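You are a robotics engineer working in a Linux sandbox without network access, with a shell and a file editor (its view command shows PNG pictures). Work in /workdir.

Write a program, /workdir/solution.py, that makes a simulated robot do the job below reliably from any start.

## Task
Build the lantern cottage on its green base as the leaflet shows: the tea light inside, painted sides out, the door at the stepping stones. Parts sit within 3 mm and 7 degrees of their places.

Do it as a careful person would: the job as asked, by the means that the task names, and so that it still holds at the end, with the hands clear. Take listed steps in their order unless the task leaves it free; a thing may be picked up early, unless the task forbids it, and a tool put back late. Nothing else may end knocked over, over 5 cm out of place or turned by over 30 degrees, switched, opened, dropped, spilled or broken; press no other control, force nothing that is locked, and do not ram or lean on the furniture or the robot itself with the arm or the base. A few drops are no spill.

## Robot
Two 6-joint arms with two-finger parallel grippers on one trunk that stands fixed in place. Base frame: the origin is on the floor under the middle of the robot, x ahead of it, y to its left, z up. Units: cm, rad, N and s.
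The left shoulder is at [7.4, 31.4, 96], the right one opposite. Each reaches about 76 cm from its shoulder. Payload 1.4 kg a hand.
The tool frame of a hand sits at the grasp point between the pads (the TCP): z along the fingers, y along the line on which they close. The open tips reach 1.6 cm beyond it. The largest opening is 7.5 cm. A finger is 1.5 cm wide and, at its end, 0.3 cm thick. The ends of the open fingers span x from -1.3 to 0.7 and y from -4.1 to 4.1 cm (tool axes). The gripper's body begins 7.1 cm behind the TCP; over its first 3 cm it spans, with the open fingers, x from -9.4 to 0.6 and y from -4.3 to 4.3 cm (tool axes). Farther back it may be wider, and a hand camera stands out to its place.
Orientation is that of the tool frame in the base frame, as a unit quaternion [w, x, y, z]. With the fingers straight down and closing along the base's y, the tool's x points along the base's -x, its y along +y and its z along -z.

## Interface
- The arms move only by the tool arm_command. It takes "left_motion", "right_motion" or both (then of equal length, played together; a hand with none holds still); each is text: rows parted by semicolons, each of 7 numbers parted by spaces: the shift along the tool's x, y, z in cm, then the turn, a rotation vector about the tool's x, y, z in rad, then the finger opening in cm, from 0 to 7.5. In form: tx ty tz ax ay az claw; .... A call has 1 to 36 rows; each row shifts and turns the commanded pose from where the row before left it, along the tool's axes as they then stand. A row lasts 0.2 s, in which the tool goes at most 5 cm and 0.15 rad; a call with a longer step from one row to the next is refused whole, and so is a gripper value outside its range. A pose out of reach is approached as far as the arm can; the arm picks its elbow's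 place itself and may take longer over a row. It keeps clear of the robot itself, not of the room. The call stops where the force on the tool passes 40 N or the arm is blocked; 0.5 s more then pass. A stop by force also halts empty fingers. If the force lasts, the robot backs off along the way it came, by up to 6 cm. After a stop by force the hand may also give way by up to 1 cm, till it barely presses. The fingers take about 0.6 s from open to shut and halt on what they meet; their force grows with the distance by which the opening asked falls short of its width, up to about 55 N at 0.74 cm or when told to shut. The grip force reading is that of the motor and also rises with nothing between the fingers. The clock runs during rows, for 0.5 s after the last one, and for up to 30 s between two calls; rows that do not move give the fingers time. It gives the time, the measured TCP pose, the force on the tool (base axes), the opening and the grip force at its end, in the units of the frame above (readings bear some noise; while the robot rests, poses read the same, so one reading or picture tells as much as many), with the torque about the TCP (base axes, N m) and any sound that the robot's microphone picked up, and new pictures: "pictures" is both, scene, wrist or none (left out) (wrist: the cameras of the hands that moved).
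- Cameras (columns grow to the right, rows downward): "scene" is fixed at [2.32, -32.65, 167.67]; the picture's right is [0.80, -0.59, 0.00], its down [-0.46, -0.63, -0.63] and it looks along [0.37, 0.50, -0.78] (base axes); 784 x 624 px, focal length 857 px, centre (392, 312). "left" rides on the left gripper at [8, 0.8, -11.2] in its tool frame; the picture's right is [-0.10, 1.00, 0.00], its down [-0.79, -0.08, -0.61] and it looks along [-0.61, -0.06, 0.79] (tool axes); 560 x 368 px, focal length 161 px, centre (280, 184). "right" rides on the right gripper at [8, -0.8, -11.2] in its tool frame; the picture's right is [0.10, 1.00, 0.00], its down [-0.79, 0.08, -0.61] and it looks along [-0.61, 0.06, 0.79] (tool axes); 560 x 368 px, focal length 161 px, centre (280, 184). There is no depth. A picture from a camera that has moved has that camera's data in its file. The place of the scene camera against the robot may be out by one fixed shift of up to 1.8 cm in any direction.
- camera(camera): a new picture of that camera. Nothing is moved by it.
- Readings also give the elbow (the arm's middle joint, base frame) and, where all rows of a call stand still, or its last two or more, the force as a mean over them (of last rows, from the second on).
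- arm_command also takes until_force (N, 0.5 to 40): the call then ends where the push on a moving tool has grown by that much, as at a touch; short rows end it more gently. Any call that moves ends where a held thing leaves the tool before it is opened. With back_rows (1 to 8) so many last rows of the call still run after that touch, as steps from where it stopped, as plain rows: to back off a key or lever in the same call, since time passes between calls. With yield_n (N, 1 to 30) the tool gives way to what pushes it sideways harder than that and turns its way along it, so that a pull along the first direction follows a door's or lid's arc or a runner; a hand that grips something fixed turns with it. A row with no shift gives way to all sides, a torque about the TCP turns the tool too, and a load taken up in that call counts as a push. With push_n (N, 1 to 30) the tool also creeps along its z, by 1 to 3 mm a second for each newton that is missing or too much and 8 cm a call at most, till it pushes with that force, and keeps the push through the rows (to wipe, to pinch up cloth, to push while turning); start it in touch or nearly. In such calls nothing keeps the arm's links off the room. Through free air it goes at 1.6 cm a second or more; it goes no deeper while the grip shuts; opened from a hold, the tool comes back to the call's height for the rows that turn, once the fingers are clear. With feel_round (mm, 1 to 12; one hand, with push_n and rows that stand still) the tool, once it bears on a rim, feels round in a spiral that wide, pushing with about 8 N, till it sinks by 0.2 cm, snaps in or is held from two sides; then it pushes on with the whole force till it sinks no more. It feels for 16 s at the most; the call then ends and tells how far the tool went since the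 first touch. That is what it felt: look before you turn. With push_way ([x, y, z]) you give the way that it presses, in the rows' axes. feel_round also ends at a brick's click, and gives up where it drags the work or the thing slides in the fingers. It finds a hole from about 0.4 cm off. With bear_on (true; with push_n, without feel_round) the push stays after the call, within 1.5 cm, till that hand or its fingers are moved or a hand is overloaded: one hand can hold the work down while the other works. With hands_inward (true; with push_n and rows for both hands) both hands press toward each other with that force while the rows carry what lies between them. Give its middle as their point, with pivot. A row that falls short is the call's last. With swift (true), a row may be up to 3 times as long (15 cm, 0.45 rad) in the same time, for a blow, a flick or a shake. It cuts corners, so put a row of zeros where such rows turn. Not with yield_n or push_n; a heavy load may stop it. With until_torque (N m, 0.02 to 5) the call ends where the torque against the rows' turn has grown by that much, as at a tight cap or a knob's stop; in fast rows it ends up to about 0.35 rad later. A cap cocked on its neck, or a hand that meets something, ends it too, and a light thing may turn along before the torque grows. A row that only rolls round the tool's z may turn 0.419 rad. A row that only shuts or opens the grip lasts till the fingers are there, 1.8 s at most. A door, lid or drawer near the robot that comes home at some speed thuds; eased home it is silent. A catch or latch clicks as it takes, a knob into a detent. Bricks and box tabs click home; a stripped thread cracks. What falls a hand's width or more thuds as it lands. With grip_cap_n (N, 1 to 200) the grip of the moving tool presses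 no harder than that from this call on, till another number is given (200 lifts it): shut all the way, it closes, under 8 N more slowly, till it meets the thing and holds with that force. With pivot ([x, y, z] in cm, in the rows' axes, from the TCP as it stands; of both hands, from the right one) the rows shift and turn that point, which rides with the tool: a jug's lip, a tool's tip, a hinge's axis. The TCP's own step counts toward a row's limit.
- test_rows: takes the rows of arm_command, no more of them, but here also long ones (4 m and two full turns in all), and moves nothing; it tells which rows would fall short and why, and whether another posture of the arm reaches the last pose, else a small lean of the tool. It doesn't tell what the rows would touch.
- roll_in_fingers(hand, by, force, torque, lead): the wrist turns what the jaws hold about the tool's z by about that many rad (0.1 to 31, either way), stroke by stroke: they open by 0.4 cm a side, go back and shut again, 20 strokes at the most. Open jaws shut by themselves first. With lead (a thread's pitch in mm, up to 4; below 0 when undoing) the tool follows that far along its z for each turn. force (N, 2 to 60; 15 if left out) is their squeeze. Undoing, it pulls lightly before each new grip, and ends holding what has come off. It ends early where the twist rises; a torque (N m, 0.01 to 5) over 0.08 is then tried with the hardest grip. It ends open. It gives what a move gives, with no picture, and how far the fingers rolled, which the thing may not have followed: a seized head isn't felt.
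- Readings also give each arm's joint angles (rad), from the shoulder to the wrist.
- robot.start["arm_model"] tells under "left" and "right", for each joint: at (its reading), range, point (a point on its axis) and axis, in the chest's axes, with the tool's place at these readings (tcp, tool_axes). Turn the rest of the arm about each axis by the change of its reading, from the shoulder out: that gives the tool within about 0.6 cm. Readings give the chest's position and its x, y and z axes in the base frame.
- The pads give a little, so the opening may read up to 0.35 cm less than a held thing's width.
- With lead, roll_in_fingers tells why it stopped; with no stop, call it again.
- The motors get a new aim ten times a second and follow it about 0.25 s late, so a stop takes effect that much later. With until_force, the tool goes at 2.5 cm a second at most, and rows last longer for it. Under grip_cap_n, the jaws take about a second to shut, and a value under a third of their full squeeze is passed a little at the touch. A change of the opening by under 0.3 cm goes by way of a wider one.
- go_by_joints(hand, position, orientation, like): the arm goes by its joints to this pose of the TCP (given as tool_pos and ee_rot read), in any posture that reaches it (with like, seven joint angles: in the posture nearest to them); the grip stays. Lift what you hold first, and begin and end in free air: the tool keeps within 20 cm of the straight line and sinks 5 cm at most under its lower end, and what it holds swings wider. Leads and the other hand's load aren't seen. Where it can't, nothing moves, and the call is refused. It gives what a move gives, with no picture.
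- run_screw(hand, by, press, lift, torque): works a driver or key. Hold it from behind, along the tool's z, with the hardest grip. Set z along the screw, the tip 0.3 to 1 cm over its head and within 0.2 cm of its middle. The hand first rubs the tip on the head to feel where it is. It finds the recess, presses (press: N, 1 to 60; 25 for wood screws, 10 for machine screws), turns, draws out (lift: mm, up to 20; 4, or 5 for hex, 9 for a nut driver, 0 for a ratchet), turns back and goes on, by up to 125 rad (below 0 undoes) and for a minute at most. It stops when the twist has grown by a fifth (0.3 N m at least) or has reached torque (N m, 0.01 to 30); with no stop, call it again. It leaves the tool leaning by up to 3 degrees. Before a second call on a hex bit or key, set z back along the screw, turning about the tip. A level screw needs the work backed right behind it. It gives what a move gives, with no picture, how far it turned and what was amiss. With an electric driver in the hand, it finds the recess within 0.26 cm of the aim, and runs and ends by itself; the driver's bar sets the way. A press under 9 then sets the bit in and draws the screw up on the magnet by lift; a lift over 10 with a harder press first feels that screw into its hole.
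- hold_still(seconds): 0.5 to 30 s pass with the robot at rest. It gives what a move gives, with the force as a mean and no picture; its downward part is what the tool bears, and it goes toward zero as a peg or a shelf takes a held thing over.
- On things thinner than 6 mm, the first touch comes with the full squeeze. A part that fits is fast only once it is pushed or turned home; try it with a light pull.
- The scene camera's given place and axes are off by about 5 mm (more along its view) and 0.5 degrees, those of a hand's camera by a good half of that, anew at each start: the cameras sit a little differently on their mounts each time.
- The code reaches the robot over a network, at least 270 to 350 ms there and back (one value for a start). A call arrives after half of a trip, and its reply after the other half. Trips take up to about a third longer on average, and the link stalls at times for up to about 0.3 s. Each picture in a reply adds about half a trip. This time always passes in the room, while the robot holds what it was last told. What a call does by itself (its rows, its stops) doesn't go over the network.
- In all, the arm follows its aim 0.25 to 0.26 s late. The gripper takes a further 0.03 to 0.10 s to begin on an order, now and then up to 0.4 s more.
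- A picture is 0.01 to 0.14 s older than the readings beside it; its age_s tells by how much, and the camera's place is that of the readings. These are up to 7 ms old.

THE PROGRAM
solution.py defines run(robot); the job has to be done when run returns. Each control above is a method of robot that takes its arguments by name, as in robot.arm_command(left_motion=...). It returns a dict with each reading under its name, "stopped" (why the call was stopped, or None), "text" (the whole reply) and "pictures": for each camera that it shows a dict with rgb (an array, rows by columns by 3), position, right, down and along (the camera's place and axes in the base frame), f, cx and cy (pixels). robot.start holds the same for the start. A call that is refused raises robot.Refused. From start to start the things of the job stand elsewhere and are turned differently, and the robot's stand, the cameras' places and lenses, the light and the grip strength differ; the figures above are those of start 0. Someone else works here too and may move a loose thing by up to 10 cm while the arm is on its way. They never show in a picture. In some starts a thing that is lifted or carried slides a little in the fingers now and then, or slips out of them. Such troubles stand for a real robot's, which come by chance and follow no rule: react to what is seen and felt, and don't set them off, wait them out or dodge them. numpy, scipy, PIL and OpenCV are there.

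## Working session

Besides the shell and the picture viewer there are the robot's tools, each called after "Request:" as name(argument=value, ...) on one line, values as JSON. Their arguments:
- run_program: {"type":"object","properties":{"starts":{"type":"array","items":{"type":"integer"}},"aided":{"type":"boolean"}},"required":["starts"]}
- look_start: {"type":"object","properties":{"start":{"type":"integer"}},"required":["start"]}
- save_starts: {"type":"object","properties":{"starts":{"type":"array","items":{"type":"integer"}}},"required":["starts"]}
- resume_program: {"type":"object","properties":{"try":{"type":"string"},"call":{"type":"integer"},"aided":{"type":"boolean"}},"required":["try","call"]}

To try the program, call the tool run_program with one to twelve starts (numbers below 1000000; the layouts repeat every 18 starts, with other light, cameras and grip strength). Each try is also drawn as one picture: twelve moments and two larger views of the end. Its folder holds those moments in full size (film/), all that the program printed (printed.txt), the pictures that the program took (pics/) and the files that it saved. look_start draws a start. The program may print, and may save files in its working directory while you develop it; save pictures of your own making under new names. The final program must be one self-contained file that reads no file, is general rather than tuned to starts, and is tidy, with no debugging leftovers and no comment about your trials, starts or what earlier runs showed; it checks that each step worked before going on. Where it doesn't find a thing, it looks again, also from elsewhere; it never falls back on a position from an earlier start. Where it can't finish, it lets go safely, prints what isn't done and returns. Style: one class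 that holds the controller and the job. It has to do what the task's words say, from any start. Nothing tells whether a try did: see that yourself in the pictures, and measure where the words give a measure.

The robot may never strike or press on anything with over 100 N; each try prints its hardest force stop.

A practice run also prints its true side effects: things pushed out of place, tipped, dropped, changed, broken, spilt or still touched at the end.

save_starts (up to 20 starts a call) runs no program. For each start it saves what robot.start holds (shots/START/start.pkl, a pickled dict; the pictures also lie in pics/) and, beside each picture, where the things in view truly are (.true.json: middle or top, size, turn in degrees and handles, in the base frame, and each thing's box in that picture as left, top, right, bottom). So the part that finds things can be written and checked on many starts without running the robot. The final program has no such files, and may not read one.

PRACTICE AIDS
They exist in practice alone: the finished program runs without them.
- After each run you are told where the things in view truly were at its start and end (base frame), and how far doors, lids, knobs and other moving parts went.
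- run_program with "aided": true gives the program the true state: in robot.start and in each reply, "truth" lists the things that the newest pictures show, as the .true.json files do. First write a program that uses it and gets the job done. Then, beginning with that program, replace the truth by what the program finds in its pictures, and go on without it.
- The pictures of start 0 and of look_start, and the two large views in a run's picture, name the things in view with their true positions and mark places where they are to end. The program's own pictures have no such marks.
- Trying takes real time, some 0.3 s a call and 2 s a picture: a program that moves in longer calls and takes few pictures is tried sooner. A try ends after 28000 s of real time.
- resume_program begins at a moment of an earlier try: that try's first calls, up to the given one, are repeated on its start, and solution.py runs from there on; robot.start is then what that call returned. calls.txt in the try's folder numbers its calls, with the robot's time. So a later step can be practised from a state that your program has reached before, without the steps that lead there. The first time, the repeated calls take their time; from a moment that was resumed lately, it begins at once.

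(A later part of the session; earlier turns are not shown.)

```bash
cd /workdir && cat src/a_core.py
```

```text
"""Builds the lantern cottage with two soft arms.

Every thing of the kit has a small solid model. The models are fitted to the edges in the
cameras' pictures, which tells both where the things are and how far each hand truly lies from
its reading. Units are cm and rad; a pose is a 4 x 4 matrix, and most functions take stacks.
"""
from itertools import product
from types import SimpleNamespace as Record

import cv2
import numpy as np
from scipy.linalg import block_diag
from scipy.sparse.csgraph import dijkstra
from scipy.spatial.transform import Rotation

DEG = np.pi / 180
TABLE = 74.0
SIDE = {"left": 1, "right": -1}
OTHER = {"left": "right", "right": "left"}
OPEN = 7.5


# ---------------------------------------------------------------- poses

def shift(x=0.0, y=0.0, z=0.0):
    place = np.stack(np.broadcast_arrays(x, y, z), -1)
    pose = np.tile(np.eye(4), place.shape[:-1] + (1, 1))
    pose[..., :3, 3] = place
    return pose


def turn(axis, angle):
    i, j = {"x": (1, 2), "y": (2, 0), "z": (0, 1)}[axis]
    pose = np.tile(np.eye(4), np.shape(angle) + (1, 1))
    pose[..., i, i] = pose[..., j, j] = np.cos(angle)
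    pose[..., j, i] = np.sin(angle)
    pose[..., i, j] = -np.sin(angle)
    return pose


def inverse(pose):
    back = pose.copy()
    back[..., :3, :3] = np.swapaxes(pose[..., :3, :3], -1, -2)
    back[..., :3, 3:] = -back[..., :3, :3] @ pose[..., :3, 3:]
    return back


def carry(pose, points):
    return points @ np.swapaxes(pose[..., :3, :3], -1, -2) + pose[..., None, :3, 3]


def step(six):
    """The pose of a shift followed by a rotation vector."""
    pose = shift(six[..., 0], six[..., 1], six[..., 2])
    pose[..., :3, :3] = Rotation.from_rotvec(six[..., 3:]).as_matrix()
    return pose


def between(first, second):
    """The step from one pose to another, in the first one's axes."""
    pose = inverse(first) @ second
    return np.concatenate([pose[..., :3, 3], Rotation.from_matrix(pose[..., :3, :3]).as_rotvec()], -1)


def nudge(pose, six):
    """The pose shifted and turned on the spot, in the base's axes."""
    moved = step(six)
    moved[..., :3, :3] = moved[..., :3, :3] @ pose[..., :3, :3]
    moved[..., :3, 3] += pose[..., :3, 3]
    return moved


def offset(first, second):
    """The nudge that takes one pose to another."""
    spin = Rotation.from_matrix(second[..., :3, :3] @ np.swapaxes(first[..., :3, :3], -1, -2))
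    return np.concatenate([second[..., :3, 3] - first[..., :3, 3], spin.as_rotvec()], -1)


def about(point, pose):
    """The pose's turn made about a point in place of the origin."""
    return shift(*point) @ pose @ inverse(shift(*point))


def spread(*six):
    """A covariance from three deviations in cm and three in degrees."""
    return np.diag(np.square(np.r_[six[:3], np.multiply(six[3:], DEG)]))


def size(vectors):
    return np.linalg.norm(vectors, axis=-1)


# ---------------------------------------------------------------- the arm

DOWN = np.diag([-1.0, 1.0, -1.0, 1.0])
UPPER_ARM, FOREARM, ELBOW_KINK = 26.4, np.hypot(24.5, 6.0), np.arctan2(6.0, 24.5)
JOINT_LOW = np.array([-1.6, -1.2, 0.24, -1.536, -1.536, -2.059])
JOINT_HIGH = np.array([1.6, 1.9, 2.7, 1.536, 1.536, 2.059])


def pointing(x, y, z, yaw=0.0, tilt=0.0):
    """A tool pose with the fingers down, tilted away from the hand's camera."""
    return shift(x, y, z) @ turn("z", yaw) @ turn("y", -tilt) @ DOWN


def links(hand, joints):
    """The frames of the elbow, the wrist's two bends and the tool."""
    q = np.moveaxis(joints, -1, 0)
    elbow = shift(6, 30 * SIDE[hand], 96) @ turn("z", q[0]) @ shift(2) @ turn("y", q[1]) @ shift(z=UPPER_ARM)
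    pitch = elbow @ turn("y", q[2] - np.pi / 2) @ shift(24.5, 0, 6) @ turn("y", q[3] - np.pi / 2)
    swing = pitch @ shift(z=-7.4) @ turn("x", q[4])
    return elbow, pitch, swing, swing @ turn("z", q[5]) @ shift(-4.4, 0, -16.63) @ DOWN


def solve(hand, pose):
    """The joints for a tool pose, and about how many cm it lies inside the arm's limits."""
    x, y, z, place = (pose[..., :3, i] for i in range(4))
    wrist = place - 4.4 * x - 16.63 * z - (6, 30 * SIDE[hand], 96)
    heading = np.arctan2(wrist[..., 1], wrist[..., 0])
    c, s = np.cos(heading), np.sin(heading)
    swing = np.arcsin(np.clip(c * z[..., 1] - s * z[..., 0], -1, 1))
    pitch = np.arctan2(-z[..., 2], c * z[..., 0] + s * z[..., 1])
    out = size(wrist[..., :2]) - 2 - 7.4 * np.cos(pitch)
    up = wrist[..., 2] + 7.4 * np.sin(pitch)
    span = np.hypot(out, up)
    bend = np.arccos(np.clip((span**2 - UPPER_ARM**2 - FOREARM**2) / (2 * UPPER_ARM * FOREARM), -1, 1))
    lift = np.arctan2(out, up) - np.arctan2(FOREARM * np.sin(bend), UPPER_ARM + FOREARM * np.cos(bend))
    ahead = np.stack([c * np.sin(pitch), s * np.sin(pitch), np.cos(pitch)], -1)
    roll = np.arctan2(-(ahead * y).sum(-1), -(ahead * x).sum(-1))
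    elbow = bend + ELBOW_KINK
    joints = np.stack([heading, lift, elbow, pitch - lift - elbow + np.pi / 2, swing, roll], -1)
    free = np.minimum(joints - JOINT_LOW, JOINT_HIGH - joints).min(-1)
    return joints, np.minimum(UPPER_ARM + FOREARM - span, 25 * free)


def read_pose(reply, hand):
    w, *xyz = reply[hand + "_ee_rot"]
    pose = shift(*reply[hand + "_tool_pos"])
    pose[:3, :3] = Rotation.from_quat([*xyz, w]).as_matrix()
    return pose


def camera_pose(picture):
    u, _, v = np.linalg.svd(np.c_[picture["right"], picture["down"], picture["along"]])
    pose = shift(*picture["position"])
    pose[:3, :3] = u @ v
    return pose


# ---------------------------------------------------------------- solid models

COLOURS = {
    "table": (100, 88, 128), "green": (92, 138, 94), "groove": (45, 75, 48), "bush": (42, 100, 70),
    "white": (185, 183, 182), "roof": (140, 68, 62), "ridge": (110, 55, 52), "pink": (160, 95, 118),
    "yellow": (150, 118, 45), "blue": (75, 105, 140), "wood": (125, 90, 55), "slot": (45, 32, 22),
    "grey": (120, 120, 140), "hole": (35, 33, 42), "flame": (190, 125, 45), "door": (115, 38, 30),
    "sill": (75, 42, 28), "dark": (38, 38, 40), "paper": (160, 155, 150), "any": (110, 110, 110),
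}
PAINT = {name: i for i, name in enumerate(COLOURS)}
HULL_WAYS = np.array([way for way in product((-1.0, 0.0, 1.0), repeat=3) if 0 < np.abs(way).sum() < 3])
HULL_WAYS /= size(HULL_WAYS)[:, None]


def loft(rings, paint, caps=None, cuts=(), drawn=True):
    """A convex solid through rings of points, less the solids in cuts."""
    rings = np.array(rings, float)
    count, n = rings.shape[:2]
    points = rings.reshape(-1, 3)
    middle = points.mean(0)
    faces = [[i * n + j, i * n + (j + 1) % n, (i + 1) * n + (j + 1) % n, (i + 1) * n + j]
             for i in range(count - 1) for j in range(n)]
    paints = [paint] * len(faces) + list(caps or (paint, paint))
    faces += [list(range(n)), list(range((count - 1) * n, count * n))]
    normals, meeting = [], {}
    for index, face in enumerate(faces):
        corners = points[face]
        normal = np.cross(corners, np.roll(corners, -1, 0)).sum(0)
        normals.append(normal / size(normal) * np.sign(normal @ (corners.mean(0) - middle)))
        for ends in zip(face, face[1:] + face[:1]):
            meeting.setdefault(tuple(sorted(ends)), []).append(index)
    normals = np.array(normals)
    return Record(points=points, normals=normals, cuts=list(cuts), drawn=drawn,
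                  levels=np.array([(points[face] @ normal).max() for face, normal in zip(faces, normals)]),
                  paints=np.array([PAINT[name] for name in paints]),
                  edges=points[np.array(list(meeting))], flanks=normals[np.array(list(meeting.values()))],
                  middle=middle, radius=size(points - middle).max())


def upright(outline, low, high, paint, **more):
    return loft([[(x, y, z) for x, y in outline] for z in (low, high)], paint, **more)


def facing(outline, front, back, paint, **more):
    return loft([[(x, y, z) for x, z in outline] for y in (front, back)], paint, **more)


def box(width, height, x=0.0, y=0.0):
    return [(x + i * width / 2, y + j * height / 2) for i, j in ((-1, -1), (1, -1), (1, 1), (-1, 1))]


def ring(radius, x=0.0, y=0.0, n=24):
    return [(x + radius * np.cos(a), y + radius * np.sin(a)) for a in np.arange(n) * 2 * np.pi / n]


def rounded(width, height, radius, x=0.0, y=0.0, n=5):
    return [(cx + radius * np.cos(a), cy + radius * np.sin(a))
            for k, (cx, cy) in enumerate(box(width - 2 * radius, height - 2 * radius, x, y))
            for a in (k + 2 + np.linspace(0, 1, n)) * np.pi / 2]


def egg(radius, half_height, x, y, z, paint, n):
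    return loft([[(u, v, z - half_height * np.cos(a)) for u, v in ring(radius * np.sin(a), x, y, n)]
                 for a in np.linspace(0.25, np.pi - 0.25, 7)], paint)


def model(*solids):
    drawn = [part for solid in solids if solid.drawn for part in [solid] + solid.cuts]
    flanks = np.concatenate([part.flanks for part in drawn])
    points = np.concatenate([solid.points for solid in solids])
    middle = (points.min(0) + points.max(0)) / 2
    rims = np.concatenate([solid.edges for solid in solids if solid.radius > 1.7] + [solids[0].edges])
    outline = (rims[:, :1] + np.linspace(0, 1, 9)[:, None] * (rims[:, 1:] - rims[:, :1])).reshape(-1, 3)
    outline = np.concatenate([points, outline])
    return Record(solids=solids, edges=np.concatenate([part.edges for part in drawn]), flanks=flanks,
                  smooth=(flanks[:, 0] * flanks[:, 1]).sum(1) > 0.8, points=points,
                  middle=middle, radius=size(points - middle).max(),
                  hulls=np.array([(solid.points @ HULL_WAYS.T).max(0) for solid in solids]),
                  outline=outline[np.unique(np.round(outline / 1.1), axis=0, return_index=True)[1]])


# The base's origin is under the middle of the house, with the stepping stones toward its -y.
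# A panel's origin is the middle of its foot, with the painted side toward its -y.
LAWN, FLOOR = 1.95, 1.17
GABLE_OUTLINE = [(-4.4, 0), (4.4, 0), (4.4, 6.17), (0, 10.57), (-4.4, 6.17)]


def panel(outline, paint, windows, marks):
    cuts = [facing(window, -0.59, 0.59, "white") for window in windows]
    return model(facing(outline, -0.59, 0.59, "white", caps=(paint, "white"), cuts=cuts),
                 *[facing(mark, -0.61, -0.57, colour, drawn=colour == "door") for mark, colour in marks])


MODELS = {
    "base": model(
        upright(rounded(17.6, 15.6, 1.97, 1.99, -1.19), 0, LAWN, "green",
                cuts=[upright(box(8.91, 10.12), FLOOR, LAWN, "groove")]),
        upright(box(6.28, 7.46), FLOOR - 0.01, LAWN, "groove", caps=("groove", "green"),
                cuts=[upright(ring(1.99), FLOOR, LAWN, "groove")]),
        egg(1.47, 1.47, 8.2, -5.99, 2.85, "bush", 16),
        *[upright(rounded(2.12, 0.98, 0.45, x, y, 3), LAWN, LAWN + 0.06, "white")
          for x, y in ((0.02, -5.88), (0.32, -7.09), (-0.18, -8.3))]),
    "wall": panel(box(7.5, 6.08, 0, 3.04), "pink", [box(1.58, 2.02, x, 3.75) for x in (-1.7, 1.7)],
                  [(box(2.2, 0.3, x, 2.49), "sill") for x in (-1.7, 1.7)]),
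    "window gable": panel(GABLE_OUTLINE, "blue", [box(2.4, 2.4, 0, 3.96)], [(box(3, 0.3, 0, 2.51), "sill")]),
    "door gable": panel(GABLE_OUTLINE, "yellow", [ring(0.78, 0, 6.95, 12)],
                        [(box(2.1, 0.3, 0, 5.9), "sill"),
                         ([(-1.19, 0.9), (1.19, 0.9)] + ring(1.19, 0, 3.54, 12)[:7], "door")]),
    "stand": model(upright(rounded(11, 11, 0.49, n=4), 0, 1.52, "wood",
                           cuts=[upright(box(9.2, 1.45, 0, y), 0.7, 1.52, "slot") for y in (-3.5, 3.5)])),
    "roof": model(
        *[facing([(s * 5.4, 0.63), (s * 5.4, 1.52), (s * 0.67, 6.22), (0, 6.22), (0, 6)], -5.8, 5.8, "roof")
          for s in (-1, 1)],
        upright(box(1.34, 11.6), 6.22, 7.79, "ridge"),
        upright(box(1.17, 1.17, 0, 3.59), 7.79, 8.89, "white"),
        *[facing([(s * 5.37, 0), (s * 5.37, 0.62), (0, 6), (0, 5.34)], end * 5.17, end * 5.8, "white")
          for s in (-1, 1) for end in (-1, 1)]),
    "chimney": model(upright(box(2.33, 2.33), 0, 2.78, "grey", cuts=[upright(box(1.32, 1.32), 0, 2.78, "hole")])),
    "tea light": model(upright(ring(1.9), 0, 1.97, "white"), egg(0.4, 0.85, 0, 0, 2.64, "flame", 10)),
    "leaflet": model(loft([[(x, y, z) for y, z in ((-9.69, 0.43), (-9.44, 0.33), (5.6, 26.36), (5.35, 26.46))]
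                           for x in (-21, 21)], "paper")),
}

# A finger's cross-sections: height along the tool, back edge, inner face, outer face.
FINGER = np.array([(1.45, -0.55, 0.0, 0.3), (-0.55, -2.3, 0.04, 0.58),
                   (-2.5, -4.05, 0.16, 1.29), (-5.0, -7.0, 0.33, 2.35)])


def hand_model(opening):
    solids = [upright(box(10.1, 8.6, -4.35), -9.4, -5.9, "dark", drawn=False),
              upright(ring(3, -4.4, 0, 8), -20, -9.4, "dark", drawn=False)]
    for s in (-1, 1):
        rings = [[(x, s * (opening / 2 + y), z) for x, y in ((0.6, inner), (0.6, outer), (back, outer), (back, inner))]
                 for z, back, inner, outer in FINGER]
        solids += [loft(rings[k:k + 2], "dark") for k in range(3)]
        solids.append(upright(box(10.1, 2.1, -4.35, s * (opening / 2 + 1.45)), -6.8, -4.9, "dark", drawn=False))
    return model(*solids)


def hand_balls(opening):
    """Balls (x, y, z, radius) that fill the gripper and its camera."""
    balls = [(x, y, -7.6, 1.9) for x in (-7.8, -5.6, -3.3, -1.1) for y in (-2.7, -0.9, 0.9, 2.7)]
    balls += [(-4.4, 0, z, 3.5) for z in (-11, -14, -17)] + [(9, 0, -12, 2.6), (5, 0, -13, 1.6), (1.5, 0, -13, 1.6)]
    for z in (1.3, 0.6, -0.3, -1.3, -2.4, -3.6, -5.0):
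        back, inner, outer = (np.interp(-z, -FINGER[:, 0], FINGER[:, k]) for k in (1, 2, 3))
        radius = (outer - inner) / 2
        for x in np.linspace(back + radius, 0.6 - radius, 2 + int(-back / 1.4)):
            balls += [(x, s * (opening / 2 + inner + radius), z, radius) for s in (-1, 1)]
    return np.array(balls + [(-8.3, s * (opening / 2 + 1.4), -5.9, 1.2) for s in (-1, 1)])


def arm_balls(hand, joints):
    """The middles and radii of balls along the wrist and the forearm."""
    elbow, pitch, swing, _ = (frame[..., None, :3, 3] for frame in links(hand, joints))
    along = np.linspace(0, 1, 5)[:, None]
    return np.concatenate([swing, pitch + along * (elbow - pitch)], -2), np.full(6, 4.5)


def distance(shape, pose, points, reach):
    """How far points are from a model at least; only those within reach are told exactly."""
    local = (points - pose[:3, 3]) @ pose[:3, :3]
    gap = size(local - shape.middle) - shape.radius
    near = gap < reach
    if shape is MODELS["leaflet"]:
        sheet = shape.solids[0]
        gap[near] = (local[near] @ sheet.normals.T - sheet.levels).max(-1)
    else:
        gap[near] = ((local[near] @ HULL_WAYS.T)[:, None] - shape.hulls).max(-1).min(-1)
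    return gap
```

```bash
cd /workdir && sed -n 1,420p src/c_job.py
```

```text
# ---------------------------------------------------------------- how a hand differs from its reading

def error_kernel(hand, first, second):
    """Covariance between the hand's errors at two stacks of read poses."""
    def causes(poses):
        _, pitch, swing, _ = links(hand, solve(hand, poses)[0])
        effect = np.zeros((len(poses), 6, 12))
        effect[:, :3, :3], effect[:, :3, 3:6] = 0.4 * np.eye(3), 0.2 * poses[:, :3, :3]
        effect[:, 5, 6], effect[:, 3:, 7], effect[:, 3:, 8] = 2 * DEG, 3 * DEG * pitch[:, :3, 1], 3 * DEG * swing[:, :3, 0]
        effect[:, 3:, 9:] = poses[:, :3, :3] * np.array([1, 1, 3]) * DEG
        return effect.reshape(-1, 12)

    apart = (size(first[:, None, :3, 3] - second[:, :3, 3]) / 20)**2
    apart += (3 - np.einsum("aij,bij->ab", first[:, :3, :3], second[:, :3, :3])) / 1.2**2
    return (causes(first) @ causes(second).T + np.kron(np.exp(-apart / 2), spread(0.25, 0.25, 0.25, 0.7, 0.7, 0.7))
            + np.kron(np.exp(-apart * 15), spread(0.06, 0.06, 0.06, 0.2, 0.2, 0.2)))


def ease(count):
    """Shares of a way, one for each row, that start and end gently."""
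    share = np.arange(1, count + 1) / count
    return share - np.sin(2 * np.pi * share) / (4 * np.pi)


# ---------------------------------------------------------------- the parts and their ways into the house

def attitudes(kind, tips, yaws):
    """Poses in which a thing may rest on the table: a row of yaws for each tip about its x and y."""
    tipped = np.array([turn("x", x * DEG) @ turn("y", y * DEG) for x, y in tips])
    tipped[:, 2, 3] = TABLE - carry(tipped, MODELS[kind].points)[..., 2].min(1)
    return turn("z", np.array(yaws) * DEG) @ tipped[:, None]


def grasp_list(spots, yaws, tilts, reach=0.0):
    """Tool poses that put a point of the pads on spots of a part, with a cost for holding it off centre or steeply."""
    x, y, z, yaw, tilt = np.array([(*spot, yaw, tilt) for spot in spots for yaw in yaws for tilt in tilts], float).T
    return Record(poses=pointing(x, y, z, yaw * DEG, tilt * DEG) @ shift(z=-reach),
                  costs=((tilt - 15) / 35)**2 + (np.hypot(x, y) / 1.5)**2)


def gives(leans=(0,), twists=(0,), axis="x", height=0.0):
    """Small turns that a part can make where it stands as the fingers shut, with their costs."""
    lean, twist = np.array(list(product(leans, twists)), float).T
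    return Record(poses=about((0, 0, height), turn(axis, lean * DEG) @ turn("z", twist * DEG)),
                  costs=(lean / 6.5)**2 + (twist / 13)**2)


def way_in(seat, rows, corner=(0, 0), tips=(0, 0), kept=0.0, hook=1):
    """The poses by which a part is led to a seat, tipped so that one corner of its foot goes first.

    A row holds the corner's offsets along x and y toward the sides that guide it, and its height.
    The part hovers at the first row and is checked at the next two. The others sink the corner and
    slide it against those sides. There the part is righted, but for a share of its lean that is kept.
    """
    sides = np.sign(corner)

    def pose(x, y, z, tilt=1.0, lean=1.0):
        tip = turn("y", sides[0] * tips[0] * DEG * tilt) @ turn("x", -sides[1] * tips[1] * DEG * lean)
        return seat @ shift(*(hook * sides * (x, y)), z) @ about((*corner, 0), tip)

    hover, stage, start, *catch = (pose(*row) for row in rows)
    low = rows[-1][2]
    return Record(seat=seat, hover=hover, stage=stage, start=start, catch=np.array(catch), cost=(2.5 * kept)**2,
                  righting=np.array([pose(0.1, 0.1, low + 0.15, 0), pose(0.05, 0.05, low, 0, kept)]),
                  end=pose(0, 0, -0.25, 0, kept), corner=np.array([[*corner, 0.0]]), sides=hook * sides)


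PANEL_ROWS = [(-1.6, -1.45, 4), (-1.2, -1.45, 1.6), (-0.75, -0.95, 1.15), (-0.4, -0.55, 0.55), (0.7, 0.7, 0.15)]
DOOR_ROWS = [(-0.7, 1.8, 4), (-0.8, 1.3, 1.7), (-0.55, 0.55, 1.35), (-0.5, -0.55, 1.1), (-0.35, -0.4, 0.4), (0.7, 0.8, 0.15)]
LIGHT_ROWS = [(-1.5, 0, 4), (-1.5, 0, 1.6), (-0.9, 0, 1.15), (-0.5, 0, 0.5), (0.7, 0, 0.15)]
CHIMNEY_ROWS = [(-0.9, -0.9, 4), (-0.9, -0.9, 2), (-0.45, -0.45, 1.5), (-0.25, -0.25, 0.9), (0.3, 0.3, 0.6)]
ROOF_ROWS = [(0, 0, 4), (0, 0, 1.9), (0, 0, 1.05), (0, 0, 0.3)]
TABLE_ROWS = [(0, 0, 4), (0, 0, 1.5), (0, 0, 0.6), (0, 0, 0.2)]

SIGNS = (-1, 1)
KEPT = (0, 0.4, 0.56)
TILTS = range(-40, 71, 10)
ALL_ROUND = range(0, 360, 15)
THING = Record(yaws=ALL_ROUND, tips=[(0, 0)], twins=[0])
PANEL = altered(THING, width=1.2, opening=4.5, carrier="base", depth=0.8,
                tips=[(0, 0), (90, 0), (-90, 0), (0, 90), (0, -90)], gives=gives((0, -5, 5, -10, 10, -14, 14)))
GABLE = altered(PANEL, grasps=grasp_list([(0, 0, 8.3), (0, 0, 7.2), (-1.5, 0, 6.9), (1.5, 0, 6.9)], (0, 180), TILTS))
KINDS = {
    "base": THING,
    "stand": THING,
    "leaflet": altered(THING, yaws=range(-120, -59, 6)),
    "tea light": Record(
        width=3.8, opening=7, carrier="base", depth=0.8, gives=gives(),
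        yaws=range(0, 360, 60), tips=[(0, 0), (90, 0)], twins=range(0, 360, 2),
        grasps=grasp_list([(0, 0, 1.5), (0, 0, 1.7)], range(0, 360, 20), range(0, 61, 10), 1.0),
        ways=[way_in(shift(z=FLOOR) @ turn("z", yaw * DEG), LIGHT_ROWS, (1.9, 0), (10, 0)) for yaw in range(0, 360, 30)]),
    "window gable": altered(
        GABLE, ways=[way_in(shift(0, 4.39, FLOOR) @ turn("z", np.pi), PANEL_ROWS, (4.4 * x, 0.6 * y), (3.5, 10), kept)
                     for x, y, kept in product(SIGNS, SIGNS, KEPT)]),
    "door gable": altered(
        GABLE, ways=[way_in(shift(0, -4.39, FLOOR), DOOR_ROWS, (4.4 * x, -0.6), (3.5, 10), kept)
                     for x, kept in product(SIGNS, KEPT)]),
    "wall": altered(
        PANEL, grasps=grasp_list([(x, 0, 4.9) for x in (-1.2, 0, 1.2)], (0, 180), TILTS),
        ways=[way_in(shift(3.8 * x, 0, FLOOR) @ turn("z", x * np.pi / 2), PANEL_ROWS, (3.75 * x, 0.6 * y), (-0.7, 10), kept)
              for x, y, kept in product(SIGNS, SIGNS, KEPT)]),
    "roof": altered(
        THING, width=1.34, opening=4.5, carrier="base", depth=0.62, tips=[(0, 0), (90, 0), (-90, 0)],
        gives=gives((0, -9, 9, -18, 18), (0, -15, 15), "y", 7),
        grasps=grasp_list([(0, y, 7.95) for y in (-1.5, 0, 1.5)], (90, 270), TILTS),
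        ways=[way_in(shift(z=5.75), ROOF_ROWS)]),
    "chimney": Record(
        width=2.33, opening=5.5, carrier="roof", depth=1.1, gives=gives(twists=(0, -12, 12, -24, 24)),
        yaws=range(0, 180, 36), tips=[(0, 0), (90, 0)], twins=range(0, 360, 90),
        grasps=grasp_list([(0, 0, 2.0), (0, 0, 2.4)], range(0, 360, 90), range(-20, 61, 10)),
        ways=[way_in(shift(0, 3.59, 7.79) @ turn("z", yaw * DEG), CHIMNEY_ROWS, (0.66 * x, 0.66 * y), (9, 9), hook=-1)
              for yaw, x, y in product(range(0, 360, 90), SIGNS, SIGNS)]),
}
STEPS = [["tea light"], ["window gable"], ["first wall", "second wall"], ["door gable"], ["roof"], ["chimney"]]

# How far a thing may have strayed between two pictures.
ON_TABLE = spread(0.3, 0.3, 0.001, 0.002, 0.002, 2)
IN_PLACE = spread(0.1, 0.1, 0.02, 0.5, 0.5, 0.5)
LET_GO = spread(0.3, 0.3, 0.3, 3, 3, 3)
IN_FINGERS = spread(0.12, 0.03, 0.12, 0.3, 0.7, 0.3)
SLID = spread(1, 0.05, 1, 0.5, 10, 0.5)

PARK = {hand: pointing(26, 36 * side, 98, 0.2 * side) for hand, side in SIDE.items()}
LOOKOUTS = [(hand, pointing(x, y * side, z, yaw * side, tilt))
            for pair in (((32, 22, 98, -0.2, 0.25), (48, 16, 100, -0.1, 0.5)),
                         ((42, 34, 96, 0, 0.35), (36, 2, 96, -0.5, 0.3)))
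            for hand, side in SIDE.items() for x, y, z, yaw, tilt in pair]


def kit():
    """The things of the job, none of them found yet."""
    def thing(name, kind, pose=shift(z=TABLE), parent=None):
        things[name] = frame(name, pose, parent, MODELS[kind], kind=kind, known=False, placed=False, tried=[])
        things[name].lost = not parent
        expect(things[name], pose, IN_PLACE if parent else ON_TABLE)
        return things[name]

    things = {}
    thing("base", "base")
    thing("leaflet", "leaflet")
    for gable, wall in (("window gable", "first wall"), ("door gable", "second wall")):
        stand = thing(gable + "'s stand", "stand")
        thing(gable, gable, shift(0, 3.5, 0.7), stand)
        thing(wall, "wall", shift(0, -3.5, 0.7), stand)
    for name in ("roof", "tea light", "chimney"):
        thing(name, name)
    return things


def doubtful(item, seen):
    """Whether too little of a thing's edges was found; paper and what stands in the house show theirs poorly."""
    if item.placed or item.kind == "leaflet":
        return seen.length > 60 and seen.share < 0.25
    return seen.length > 14 and seen.share < 0.42


class Setback(Exception):
    """A step did not work out."""


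class CottageBuilder:
    """Moves the arms, keeps track of the things and builds the cottage."""

    def __init__(self, robot):
        self.robot = robot
        self.random = np.random.default_rng(0)
        self.things = kit()
        self.table = np.array(box(70, 130, 53, 5))
        self.command = {hand: read_pose(robot.start, hand) for hand in SIDE}
        self.opening = dict.fromkeys(SIDE, OPEN)
        self.errors = {hand: [] for hand in SIDE}
        self.tools, self.mounts, self.cameras, self.grips = {}, {}, {}, {}
        for hand, reading in self.command.items():
            self.grips[hand] = frame(hand + " grip", np.eye(4))
            self.mounts[hand] = inverse(reading) @ camera_pose(robot.start["pictures"][hand])
            self.cameras[hand] = frame(hand + " camera", self.mounts[hand])
            expect(self.cameras[hand], self.mounts[hand], spread(0.3, 0.3, 0.3, 0.3, 0.3, 0.3))
        self.take(robot.start)

    # ------------------------------------------------------------ where the hands truly are

    def expected_error(self, hand, readings):
        """The nudges from read poses to the true ones, and the covariance of the first."""
        own = error_kernel(hand, readings[:1], readings[:1])
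        if not self.errors[hand]:
            return np.zeros((len(readings), 6)), own
        known, errors = map(np.array, zip(*self.errors[hand][-40:]))
        age = np.arange(len(known))[::-1]
        noise = np.kron(np.diag(np.minimum(1 + 3 * age**2, 40)), spread(0.015, 0.015, 0.015, 0.05, 0.05, 0.05))
        cross = error_kernel(hand, known, readings)
        gain = np.linalg.solve(error_kernel(hand, known, known) + noise, np.c_[errors.ravel(), cross[:, :6]])
        return (gain[:, 0] @ cross).reshape(-1, 6), own - cross[:, :6].T @ gain[:, 1:]

    def readings_for(self, hand, poses, rounds=3):
        readings = poses
        for _ in range(rounds):
            readings = nudge(poses, -self.expected_error(hand, readings)[0])
        return readings

    def note(self, hand, reading):
        """Sets up a new frame for a hand from its read pose."""
        error, cov = self.expected_error(hand, reading[None])
        tool = frame(hand, reading, shape=hand_model(self.reply[hand + "_gripper_width"]), reading=reading)
        expect(tool, nudge(reading, error[0]), cov + spread(0.15, 0.15, 0.15, 0.5, 0.5, 0.5))
        self.tools[hand] = self.grips[hand].parent = tool
        self.cameras[hand] = altered(self.cameras[hand], parent=tool)

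    def take(self, reply):
        self.reply = reply
        for hand in SIDE:
            self.note(hand, read_pose(reply, hand))

    def load(self, hand):
        return next((item for item in self.things.values() if item.parent is self.grips[hand]), None)

    def grasp_on(self, part):
        """The tool's pose on the part that it holds."""
        return inverse(part.parent.pose @ part.pose)

    # ------------------------------------------------------------ room to move

    def room(self, hand, poses, opening, load=None, without=None):
        """The least gap between the arm, with its load, and everything else."""
        balls = hand_balls(opening)
        if load:
            balls = np.r_[balls, np.pad(carry(inverse(self.grasp_on(load)), load.shape.outline), ((0, 0), (0, 1)))]
        middles, radii = arm_balls(hand, solve(hand, poses)[0])
        points = np.concatenate([carry(poses, balls[:, :3]), middles], -2)
        gap = np.minimum(points[..., 2] - TABLE, self.table[:, 1].max() - points[..., 1])
        for item in self.things.values():
            if item.known and item is not without and not rides_on(item, self.tools[hand]):
                gap = np.minimum(gap, distance(item.shape, where(item), points, 8))
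        return (gap - np.r_[balls[:, 3], radii]).min(-1)

    def route(self, hand, goal):
        """Joint angles of the corners of a short and roomy way to a pose."""
        ends = np.array([self.tools[hand].pose, goal])
        opening, load = self.opening[hand], self.load(hand)
        tightest = self.room(hand, ends, opening, load).min()
        least = min(0.6 * tightest, tightest - 0.2, 1.2)
        joints = solve(hand, ends)[0]
        share = np.clip(self.random.uniform(-0.6, 1.6, (700, 1)), 0, 1)
        drift = self.random.normal(0, 1, (700, 6)) * (5, 5, 4, 0.1, 0.1, 0.15) + (-4, 0, 5, 0, 0, 0)
        vias = nudge(links(hand, joints[0] + share * (joints[1] - joints[0]))[3], drift * self.random.uniform(0.2, 1.8, (700, 1)))
        vias = vias[solve(hand, self.readings_for(hand, vias, 1))[1] > 2]
        vias = vias[self.room(hand, vias, opening, load) > 2][:80]
        joints = np.r_[joints, solve(hand, vias)[0]]
        lengths = size((joints[:, None] - joints) * (45, 35, 35, 22, 18, 10))
        costs, tested = lengths + 3, set()
        while True:
            total, before = dijkstra(costs, indices=1, return_predecessors=True)
            if not total[0] < 1e5:
                raise Setback(f"no free way for the {hand} hand")
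            way = [0]
            while way[-1] != 1:
                way.append(before[way[-1]])
            fresh = {(min(leg), max(leg)) for leg in zip(way, way[1:])} - tested
            if not fresh:
                return joints[way]
            tested |= fresh
            for a, b in fresh:
                poses = links(hand, np.linspace(joints[a], joints[b], int(lengths[a, b]) + 3))[3]
                room = self.room(hand, poses, opening, load)
                costs[a, b] = costs[b, a] = costs[a, b] + (np.maximum(3.5 - room, 0)**3).sum() + 1e5 * (room.min() < least)

    def standoff(self, hand, pose, opening):
        """A pose nearby with the fingers clear of the part, from which they can slide straight onto it."""
        back, up = lattice(np.arange(0, 7.1, 1), np.arange(0, 6.1, 1.5)).T
        shares = np.array([1, 0.7, 0.45, 0.2])[:, None]
        poses = shift(z=shares * up) @ pose @ shift(z=-shares * back)
        room = self.room(hand, poses, opening)
        slack = solve(hand, self.readings_for(hand, poses[0], 1))[1]
        costs = 3 * np.maximum(2.6 - room[0], 0)**2 + 10 * np.maximum(1 - room.min(0), 0)**2
        costs += np.maximum(3 - slack, 0)**2 + 50 * (slack < 0.5) + 0.1 * back + 0.15 * up
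        return poses[0, costs.argmin()]

    # ------------------------------------------------------------ moving

    def play(self, hand, commands):
        """Sends commanded poses as rows, and checks that they ran and that the load is still held."""
        for first in range(0, len(commands), 36):
            chunk = np.concatenate([[self.command[hand]], commands[first:first + 36]])
            rows = "; ".join(" ".join(f"{value:.5f}" for value in (*row, self.opening[hand]))
                             for row in between(chunk[:-1], chunk[1:]))
            self.take(self.robot.arm_command(**{hand + "_motion": rows}))
            self.command[hand] = read_pose(self.reply, hand) if self.reply["stopped"] else chunk[-1]
            load = self.load(hand)
            if load and self.reply[hand + "_gripper_width"] < 0.6 * KINDS[load.kind].width:
                self.drop(load)
            if self.reply["stopped"]:
                raise Setback(f"the {hand} arm was {self.reply['stopped']}")

    def drop(self, part):
        pose = where(part)
        part.parent, part.lost = None, True
        expect(part, shift(*pose[:2, 3], TABLE), ON_TABLE)
        raise Setback(f"the {part.name} slipped out of the fingers")

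    def travel(self, hand, goal, opening=None):
        """Goes to a pose by a free way, with the other hand parked."""
        if goal is not PARK[hand]:
            self.park(OTHER[hand])
        if opening is not None:
            self.opening[hand] = opening
        corners = self.route(hand, goal)
        commands = [self.command[hand]]
        for a, b in zip(corners, corners[1:]):
            steps = links(hand, np.linspace(a, b, 21))[3]
            steps = between(steps[:-1], steps[1:])
            count = int(20 * max(size(steps[:, :3]).max() / 2.6, size(steps[:, 3:]).max() / 0.085)) + 2
            commands += list(self.readings_for(hand, links(hand, a + ease(count)[:, None] * (b - a))[3]))
        self.play(hand, self.paced(commands, 4.5, 0.14))

    def park(self, hand):
        if size(self.tools[hand].pose[:3, 3] - PARK[hand][:3, 3]) > 6:
            self.travel(hand, PARK[hand])

    @staticmethod
    def paced(poses, stride, angle):
        """Straight steps from the first pose through the others."""
        steps = []
        for start, end in zip(poses, poses[1:]):
            way = offset(start, end)
            count = int(max(size(way[:3]) / stride, size(way[3:]) / angle)) + 1
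            steps += [nudge(start, way * (i + 1) / count) for i in range(count)]
        return steps

    def glide(self, hand, goals, pace=0.6, lag=None):
        """Goes straight through poses, making up for the arm's lag: the given one, or else the present one."""
        if lag is None:
            lag = offset(self.tools[hand].reading, self.command[hand])
        readings = self.readings_for(hand, np.reshape(goals, (-1, 4, 4)))
        commands = nudge(readings, np.tile(lag, (len(readings), 1)))
        self.play(hand, self.paced([self.command[hand], *commands], pace, 0.08 * pace))

    def rise(self, hand, goal, pace=0.8):
        self.glide(hand, goal, pace, np.array([0, 0, 0.5, 0, 0, 0]))

    def sink(self, hand, goal, pace=0.8):
        self.glide(hand, goal, pace, np.array([0, 0, -0.1, 0, 0, 0]))

    def aim(self, hand, goal, tolerance):
        """Brings the hand to a pose that is worked out anew from each picture."""
        for _ in range(4):
            self.glide(hand, shift(z=-np.clip(goal()[2, 3] - self.tools[hand].pose[2, 3], 0, 0.3)) @ goal(), 0.4)
            self.look(hand)
            miss = offset(self.tools[hand].pose, goal())
            if size(miss * (1, 1, 0.4, 4, 4, 4)) < tolerance:
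                return
        if size(miss * (1, 1, 0.4, 4, 4, 4)) > 4 * tolerance:
            raise Setback(f"the {hand} hand doesn't get to its aim")

    def set_fingers(self, hand, opening):
        self.opening[hand] = opening
        self.play(hand, [self.command[hand]])
        return self.reply[hand + "_gripper_width"]

    # ------------------------------------------------------------ looking

    def view(self, hand):
        picture = self.robot.camera(camera=hand)["pictures"][hand]
        self.note(hand, camera_pose(picture) @ inverse(self.mounts[hand]))
        hands = list(self.tools.values())
        return view_of(picture, self.cameras[hand], hands=hands, bodies=hands, tool=self.tools[hand])

    def stage(self, views, sought=None):
        """Puts the things whose places are known into the views, and returns them."""
        things = [item for item in self.things.values() if not missing(item) or (rides_on(item, sought) and not item.lost) or item is sought]
        for view in views:
            view.bodies, view.table = view.hands + things, self.table
        return things

    def places(self, margin):
        """Points on the table, at least that far from its edge."""
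        grid = lattice(np.arange(15.0, 90), np.arange(-60.0, 75))
        return grid[inside(self.table, grid) > margin]

    def find(self, item, views, reach=np.inf, fallen=False):
        """Searches the views for a thing on the table, with what stands on it; tells how well it was seen."""
        members = [other for other in self.stage(views, item) if rides_on(other, item)]
        before, last = altered(item), where(item)
        places = self.places(1)
        places = places[size(places - last[:2, 3]) < reach]
        kind, item.parent, best = KINDS[item.kind], None, None
        guesses = search(views, item, attitudes(item.kind, kind.tips if fallen else kind.tips[:1], kind.yaws), places)
        for guess in guesses + [before.prior] * (item.known and not before.parent):
            expect(item, guess, spread(3, 3, 2, 4, 4, 10) if item.kind == "base" else spread(2, 2, 0.2, 1, 1, 10))
            seen = fit(views, [item], members, WIDE if item.shape.radius > 10 else NEAR).values()
            merit = sum(one.length * (one.share - 0.6) for one in seen) - 1.5
            if merit > (best.merit if best else 0) and all(one.share > 0.5 for one in seen if one.length > 30):
                twins = turn("z", np.array(kind.twins) * DEG)
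                twin = twins[np.einsum("aij,ij->a", (item.pose @ twins)[:, :3, :3], last[:3, :3]).argmax()]
                level = nudge(guess, offset(guess, item.pose) * (1, 1, 0, 0, 0, 1))
                best = Record(merit=merit, pose=item.pose @ twin, level=level @ twin)
        if best:
            expect(item, best.level, ON_TABLE)
            item.pose, item.lost, item.placed = best.pose, False, False
            for member in members:
                member.known = True
        else:
            vars(item).update(vars(before))
        return best

    def follow(self, item, views):
        """Fits a thing that may not be quite where it was; tells whether that went well."""
        before = altered(item)
        members = [other for other in self.stage(views, item) if rides_on(other, item)]
        expect(item, item.pose, LET_GO if item.parent else 9 * ON_TABLE)
        seen = fit(views, [item], members, NEAR)[item.name]
        good = seen.length > 14 and seen.share > 0.62
        if good or not (item.lost or doubtful(item, seen)):
            expect(item, item.pose, IN_PLACE if item.parent else ON_TABLE)
            item.lost = False
        else:
            vars(item).update(vars(before), lost=True)
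        return good

    def review(self, item, views, urgent):
```

```bash
cd /workdir && sed -n 420,743p src/c_job.py
```

```text
    def review(self, item, views, urgent):
        """Looks for a thing where it was, then around there, and if it is urgent, on the whole table."""
        was_lost = item.lost
        if not item.known:
            self.find(item, views)
        elif not self.follow(item, views):
            if not item.parent and (urgent or not was_lost):
                self.find(item, views, 13)
            if item.lost and urgent:
                self.find(item, views, fallen=True)

    def examine(self, views, wanted=None):
        """Corrects the poses of the hands and the things by the views; tells how well each thing was seen."""
        tools = [view.tool for view in views]
        held = self.load(tools[-1].name)
        urgent = [item.name for item in lineage(wanted)] if wanted else []
        starts = [tool.pose for tool in tools]
        for stages in (WIDE if np.trace(tools[0].cov[3:, 3:]) > (2.5 * DEG)**2 else NEAR, WIDE):
            marks = [item for item in self.stage(views) if item is not held and item is not wanted]
            for tool, start in zip(tools, starts):
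                tool.pose = start
            seen = fit(views, tools, marks, stages)
            strays = [item.name for item in marks if doubtful(item, seen[item.name])]
            if len(strays) < sum(one.length > 14 for one in seen.values()) / 2 or stages is WIDE:
                break
        for item in self.things.values():
            if (item.lost or item.name in strays + urgent) and not (item.parent and missing(item.parent)):
                self.review(item, views, item.name in urgent)
        if held:
            self.check_grip(held, views)
        things = self.stage(views)
        free = [item for item in things if not any(item.parent is grip for grip in self.grips.values())]
        seen = fit(views, tools + free + ([held.parent] if held else []), things, FINE)
        for item in free:
            if not item.placed:
                item.prior = item.pose
        for tool in tools:
            self.errors[tool.name].append((tool.reading, offset(tool.reading, tool.pose)))
        return seen

    def check_grip(self, part, views):
        """Finds how the part lies between the pads, along which it may have slid."""
        grip = part.parent
        self.stage(views)
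        best, prior = None, grip.prior
        for cov, stages in ((IN_FINGERS, FINE), (9 * IN_FINGERS, NEAR), (SLID, WIDE)):
            expect(grip, prior, cov)
            seen = fit(views, [grip], [part], stages)[part.name]
            merit = seen.length * (seen.share - 0.4)
            if not best or merit > best.merit + 2 + 0.06 * seen.length:
                best = Record(merit=merit, pose=grip.pose, slid=bool(best))
            if seen.share > 0.8:
                break
        expect(grip, step(between(np.eye(4), best.pose) * (1, 0, 1, 0, 1, 0)) if best.slid else prior, IN_FINGERS)
        grip.pose = best.pose

    def look(self, hand, wanted=None):
        return self.examine([self.view(hand)], wanted)

    def survey(self):
        """Finds the base from both hands, which ties their views together, and then the other things."""
        base, views, sightings = self.things["base"], [], []
        for hand, pose in LOOKOUTS:
            self.travel(hand, pose)
            views.append(self.view(hand))
            self.cameras[hand].prior = self.cameras[hand].pose
            self.stage(views)
            fit(views[-1:], [self.cameras[hand]], [self.tools[hand]], NEAR)
            best = self.find(base, views[-1:])
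            if best and best.merit > 15:
                sightings.append((best, views[-1]))
            if len(views) % 4 == 0 and len({view.tool.name for _, view in sightings}) == 2:
                break
        if not sightings:
            raise Setback("the base was not found")
        surest = max((best for best, _ in sightings), key=lambda best: best.merit)
        expect(base, surest.level, 100 * ON_TABLE)
        sightings = [(best, view) for best, view in sightings if size(offset(best.pose, surest.pose)[3:]) < 0.4]
        for best, view in sightings:
            view.tool.pose = base.pose @ inverse(best.pose) @ view.tool.pose
        views = [view for _, view in sightings]
        self.stage(views)
        fit(views, [base] + [view.tool for view in views], [base], FINE)
        expect(base, base.pose, 0.1 * ON_TABLE)
        self.table = cv2.convexHull(np.concatenate([table_top(view) for view in views]).astype(np.float32))[:, 0]
        self.examine(views)
        self.take(self.reply)

    def seek(self, item):
        """Looks for a lost thing from one place after another, the nearest first."""
        for hand, pose in sorted(LOOKOUTS, key=lambda lookout: size(lookout[1][:2, 3] - where(item)[:2, 3] + (10, 0))):
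            if missing(item):
                self.travel(hand, pose)
                self.look(hand, item)
        if missing(item):
            raise Setback(f"the {item.name} was not found")

    # ------------------------------------------------------------ choosing how to hold and carry a part

    def strain(self, hand, poses, opening, part):
        """What it costs to work at these poses, for reach and for room."""
        cost = np.full(poses.shape[:-2], 200.0)
        worth = solve(hand, poses)[1] > -1.5
        if worth.any():
            readings = self.readings_for(hand, poses[worth], 1)
            slack = np.minimum(solve(hand, readings)[1], solve(hand, shift(z=3.5) @ readings)[1] + 1)
            room = self.room(hand, poses[worth], opening, without=part)
            cost[worth] = (0.15 * np.maximum(6 - slack, 0)**2 + 8 * np.maximum(2 - slack, 0)**2 + 100 * (slack < 0.5)
                           + 4 * np.maximum(1.2 - room, 0)**2 + 100 * (room < 0.1))
        return cost

    def taking(self, hand, part, poses, grasps):
        """The costs of taking a part that stands at these poses, by pose, give and grasp."""
        kind = KINDS[part.kind]
        gives = kind.gives.poses if poses.ndim == 2 else kind.gives.poses[:1]
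        tools = poses[..., None, None, :, :] @ gives[:, None] @ grasps
        return self.strain(hand, tools, kind.opening, part) + kind.gives.costs[:len(gives), None]

    def putting(self, hand, part, ways, grasps):
        """The costs of leading a part along these ways, by way and grasp."""
        poses = np.array([(where(way.carrier) if way.carrier else np.eye(4)) @ [way.start, shift(z=0.3) @ way.righting[0], shift(z=0.3) @ way.end]
                          for way in ways])
        strains = self.strain(hand, poses[:, :, None] @ grasps, KINDS[part.kind].width + 1.5, part)
        return strains.max(1) + np.array([way.cost for way in ways])[:, None]

    def seats(self, part):
        """The ways to the part's free seats; those that it has failed on cost a little more."""
        kind = KINDS[part.kind]
        taken = [item.pose for item in self.things.values() if item.kind == part.kind and item is not part and item.placed]
        return [altered(way, carrier=self.things[kind.carrier], index=i, cost=way.cost + 0.7 * part.tried.count(i))
                for i, way in enumerate(kind.ways) if all(size(pose[:3, 3] - way.seat[:3, 3]) > 2 for pose in taken)]

    def stopovers(self, part):
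        """Ways to free places on the table, each with the cost of getting on from there with a new grasp."""
        kind = KINDS[part.kind]
        reach = size(part.shape.points[:, :2]).max()
        places = self.places(reach + 2)
        places = np.pad(places[places[:, 0] < 62], ((0, 0), (0, 1)), constant_values=TABLE)
        for item in self.things.values():
            if item.known and item is not part:
                places = places[distance(item.shape, where(item), places + (0, 0, 1), 20) > reach + 2.5]
        places = self.random.choice(places, 400)
        poses = shift(*places.T) @ turn("z", self.random.uniform(0, 2 * np.pi, len(places)))
        costs = np.full(len(poses), np.inf)
        for hand in SIDE:
            onward = self.putting(hand, part, self.seats(part), kind.grasps.poses).min(0) + kind.grasps.costs
            good = np.argsort(onward)[:12]
            costs = np.minimum(costs, (self.taking(hand, part, poses, kind.grasps.poses[good])[:, 0] + onward[good]).min(1))
        return [altered(way_in(poses[i], TABLE_ROWS), carrier=None, index=None, cost=costs[i] + 5) for i in np.argsort(costs)[:200]]

    def plan(self, part):
        """The cheapest hand, grasp and way that take a part to its seat, if need be by a stop on the table."""
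        kind, offers = KINDS[part.kind], []
        for hand in SIDE:
            if part.parent is self.grips[hand]:
                offers = [Record(hand=hand, grasps=self.grasp_on(part)[None], costs=np.zeros(1), gives=kind.gives.poses)]
                break
            costs = self.taking(hand, part, where(part), kind.grasps.poses) + kind.grasps.costs
            good = np.argsort(costs.min(0))[:60]
            offers.append(Record(hand=hand, grasps=kind.grasps.poses[good], costs=costs.min(0)[good],
                                 gives=kind.gives.poses[costs.argmin(0)[good]]))
        best = Record(cost=np.inf)
        for ways, count in ((self.seats, None), (self.stopovers, 15)):
            if best.cost > 7:
                ways = ways(part)
                for offer in offers:
                    costs = self.putting(offer.hand, part, ways, offer.grasps[:count]) + offer.costs[:count]
                    way, grasp = np.unravel_index(costs.argmin(), costs.shape)
                    if costs[way, grasp] < best.cost:
                        best = Record(cost=costs[way, grasp], hand=offer.hand, grasp=offer.grasps[grasp],
                                      give=offer.gives[grasp], way=ways[way])
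        return best

    # ------------------------------------------------------------ taking and placing

    def pick(self, part, plan):
        """Takes a part and lifts it clear."""
        hand, kind, planned = plan.hand, KINDS[part.kind], where(part)

        def goal():
            if missing(part) or size(offset(planned, where(part)) * (1, 1, 1, 8, 8, 8)) > 2:
                raise Setback(f"the {part.name} is not where it was")
            return where(part) @ plan.give @ plan.grasp

        self.travel(hand, self.standoff(hand, goal(), kind.opening), kind.opening)
        self.look(hand, part)
        self.sink(hand, goal() @ shift(z=-0.8))
        self.look(hand)
        self.aim(hand, goal, 0.3)
        width = self.set_fingers(hand, 0)
        if abs(width - kind.width) > 0.45:
            raise Setback(f"the fingers missed the {part.name}")
        in_fingers = between(self.tools[hand].pose, goal()) * (1, 0, 1, 0, 1, 0)
        part.parent, part.pose, part.placed = self.grips[hand], inverse(plan.grasp), False
        expect(part.parent, step(in_fingers), IN_FINGERS)
        self.rise(hand, shift(z=3.5) @ self.tools[hand].pose)
        self.look(hand)

    def lead_in(self, hand, part, way, goals):
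        """Slides the part's low corner against the sides that guide it and rights it; tells whether it caught."""
        self.glide(hand, goals(way.start), 0.3)
        self.look(hand)
        self.glide(hand, goals(way.catch), 0.25)
        for _ in range(4):
            self.look(hand)
            seat = where(way.carrier) @ way.seat
            miss = (carry(inverse(seat) @ where(part), way.corner) - way.corner)[0]
            short = np.where(way.sides, way.sides * miss[:2] < -0.17, np.abs(miss[:2]) > 0.2)
            if (way.sides * miss[:2]).max() > 0.4:
                return False
            if not short.any() and miss[2] < KINDS[part.kind].depth - 0.08:
                self.glide(hand, goals(way.righting), 0.25)
                return True
            push = np.r_[short * (0.3 * way.sides - miss[:2]), -0.25 * (miss[2] > KINDS[part.kind].depth - 0.15)]
            self.glide(hand, shift(*seat[:3, :3] @ push) @ self.tools[hand].pose, 0.25)
        return False

    def sunk(self, part, way):
        """Whether the held part's whole foot is down in its seat."""
        foot = part.shape.points[part.shape.points[:, 2] < 0.1]
        moves = carry(inverse(where(way.carrier) @ way.seat) @ where(part), foot) - foot
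        return moves[:, 2].max() < 0.7 * KINDS[part.kind].depth and size(moves[:, :2].mean(0)) < 0.45

    def place(self, part, plan):
        """Leads the held part along its way and lets go if it went in; else lifts it again."""
        hand, way = plan.hand, plan.way

        def goals(poses):
            if way.carrier and missing(way.carrier):
                raise Setback(f"the {way.carrier.name} is not where it was")
            return (where(way.carrier) if way.carrier else np.eye(4)) @ poses @ self.grasp_on(part)

        self.travel(hand, goals(way.hover))
        self.look(hand, way.carrier)
        self.sink(hand, goals(way.stage))
        self.look(hand)
        if way.sides.any():
            caught = self.lead_in(hand, part, way, goals)
        else:
            self.aim(hand, lambda: goals(way.start), 0.14 if way.carrier else 0.4)
            self.glide(hand, goals(way.catch), 0.25)
            caught = True
        if caught:
            self.sink(hand, goals(way.end), 0.3)
            self.look(hand)
            if not way.carrier or self.sunk(part, way):
                return self.release(hand, part, way)
        part.tried.append(way.index)
        self.rise(hand, shift(z=3) @ self.tools[hand].pose)

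    def release(self, hand, part, way):
        """Opens the fingers, draws them off and sees where the part has come to rest."""
        width, pose = KINDS[part.kind].width, self.tools[hand].pose
        opening = next((width + more for more in (3, 2.2) if self.room(hand, pose, width + more) > 0.7), width + 1.5)
        part.parent = way.carrier
        expect(part, way.seat, LET_GO if way.carrier else ON_TABLE)
        self.set_fingers(hand, opening)
        self.rise(hand, self.standoff(hand, pose, opening))
        self.look(hand, part)
        part.placed = bool(way.carrier) and self.seated(part)
        if part.placed:
            expect(part, way.seat, IN_PLACE)

    def seated(self, part):
        kind = KINDS[part.kind]
        if missing(part) or part.parent is not self.things[kind.carrier]:
            return False
        misses = between(np.array([way.seat for way in kind.ways]), part.pose)
        misses[:, 5] *= part.kind != "tea light"
        return bool(((size(misses[:, :3]) < 0.35) & (size(misses[:, 3:]) < 6 * DEG)).any())

    # ------------------------------------------------------------ the job

    def advance(self, parts):
        """Does the next thing toward getting one of these parts into the house."""
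        held = [part for part in parts if any(part.parent is grip for grip in self.grips.values())]
        for item in [self.things[KINDS[parts[0].kind].carrier]] + parts:
            if missing(item):
                self.seek(item)
        plan, part = min(((self.plan(part), part) for part in held or parts), key=lambda choice: choice[0].cost)
        if plan.cost > 90:
            raise Setback(f"the {part.name} is out of reach")
        if held:
            self.place(part, plan)
        else:
            self.pick(part, plan)

    def back_off(self):
        """Draws each hand clear of whatever it is near."""
        for hand in SIDE:
            load = self.load(hand)
            if not load and self.opening[hand] == 0:
                self.set_fingers(hand, min(self.reply[hand + "_gripper_width"] + 2.5, OPEN))
            pose = self.tools[hand].pose
            if self.room(hand, pose, self.opening[hand], load) < 1.2:
                self.rise(hand, shift(z=3) @ pose if load else self.standoff(hand, pose, self.opening[hand]))

    def unfinished(self):
        return [[self.things[name] for name in names if not self.things[name].placed] for names in STEPS]

    def build(self):
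        self.survey()
        for item in self.things.values():
            if not item.known:
                self.seek(item)
        setbacks = 0
        for _ in range(60):
            if setbacks > 8:
                break
            parts = next((parts for parts in self.unfinished() if parts), None)
            if not parts:
                break
            try:
                self.advance(parts)
            except Setback as setback:
                print(setback)
                setbacks += 1
                self.back_off()
        for hand in SIDE:
            self.park(hand)


def run(robot):
    CottageBuilder(robot).build()
```

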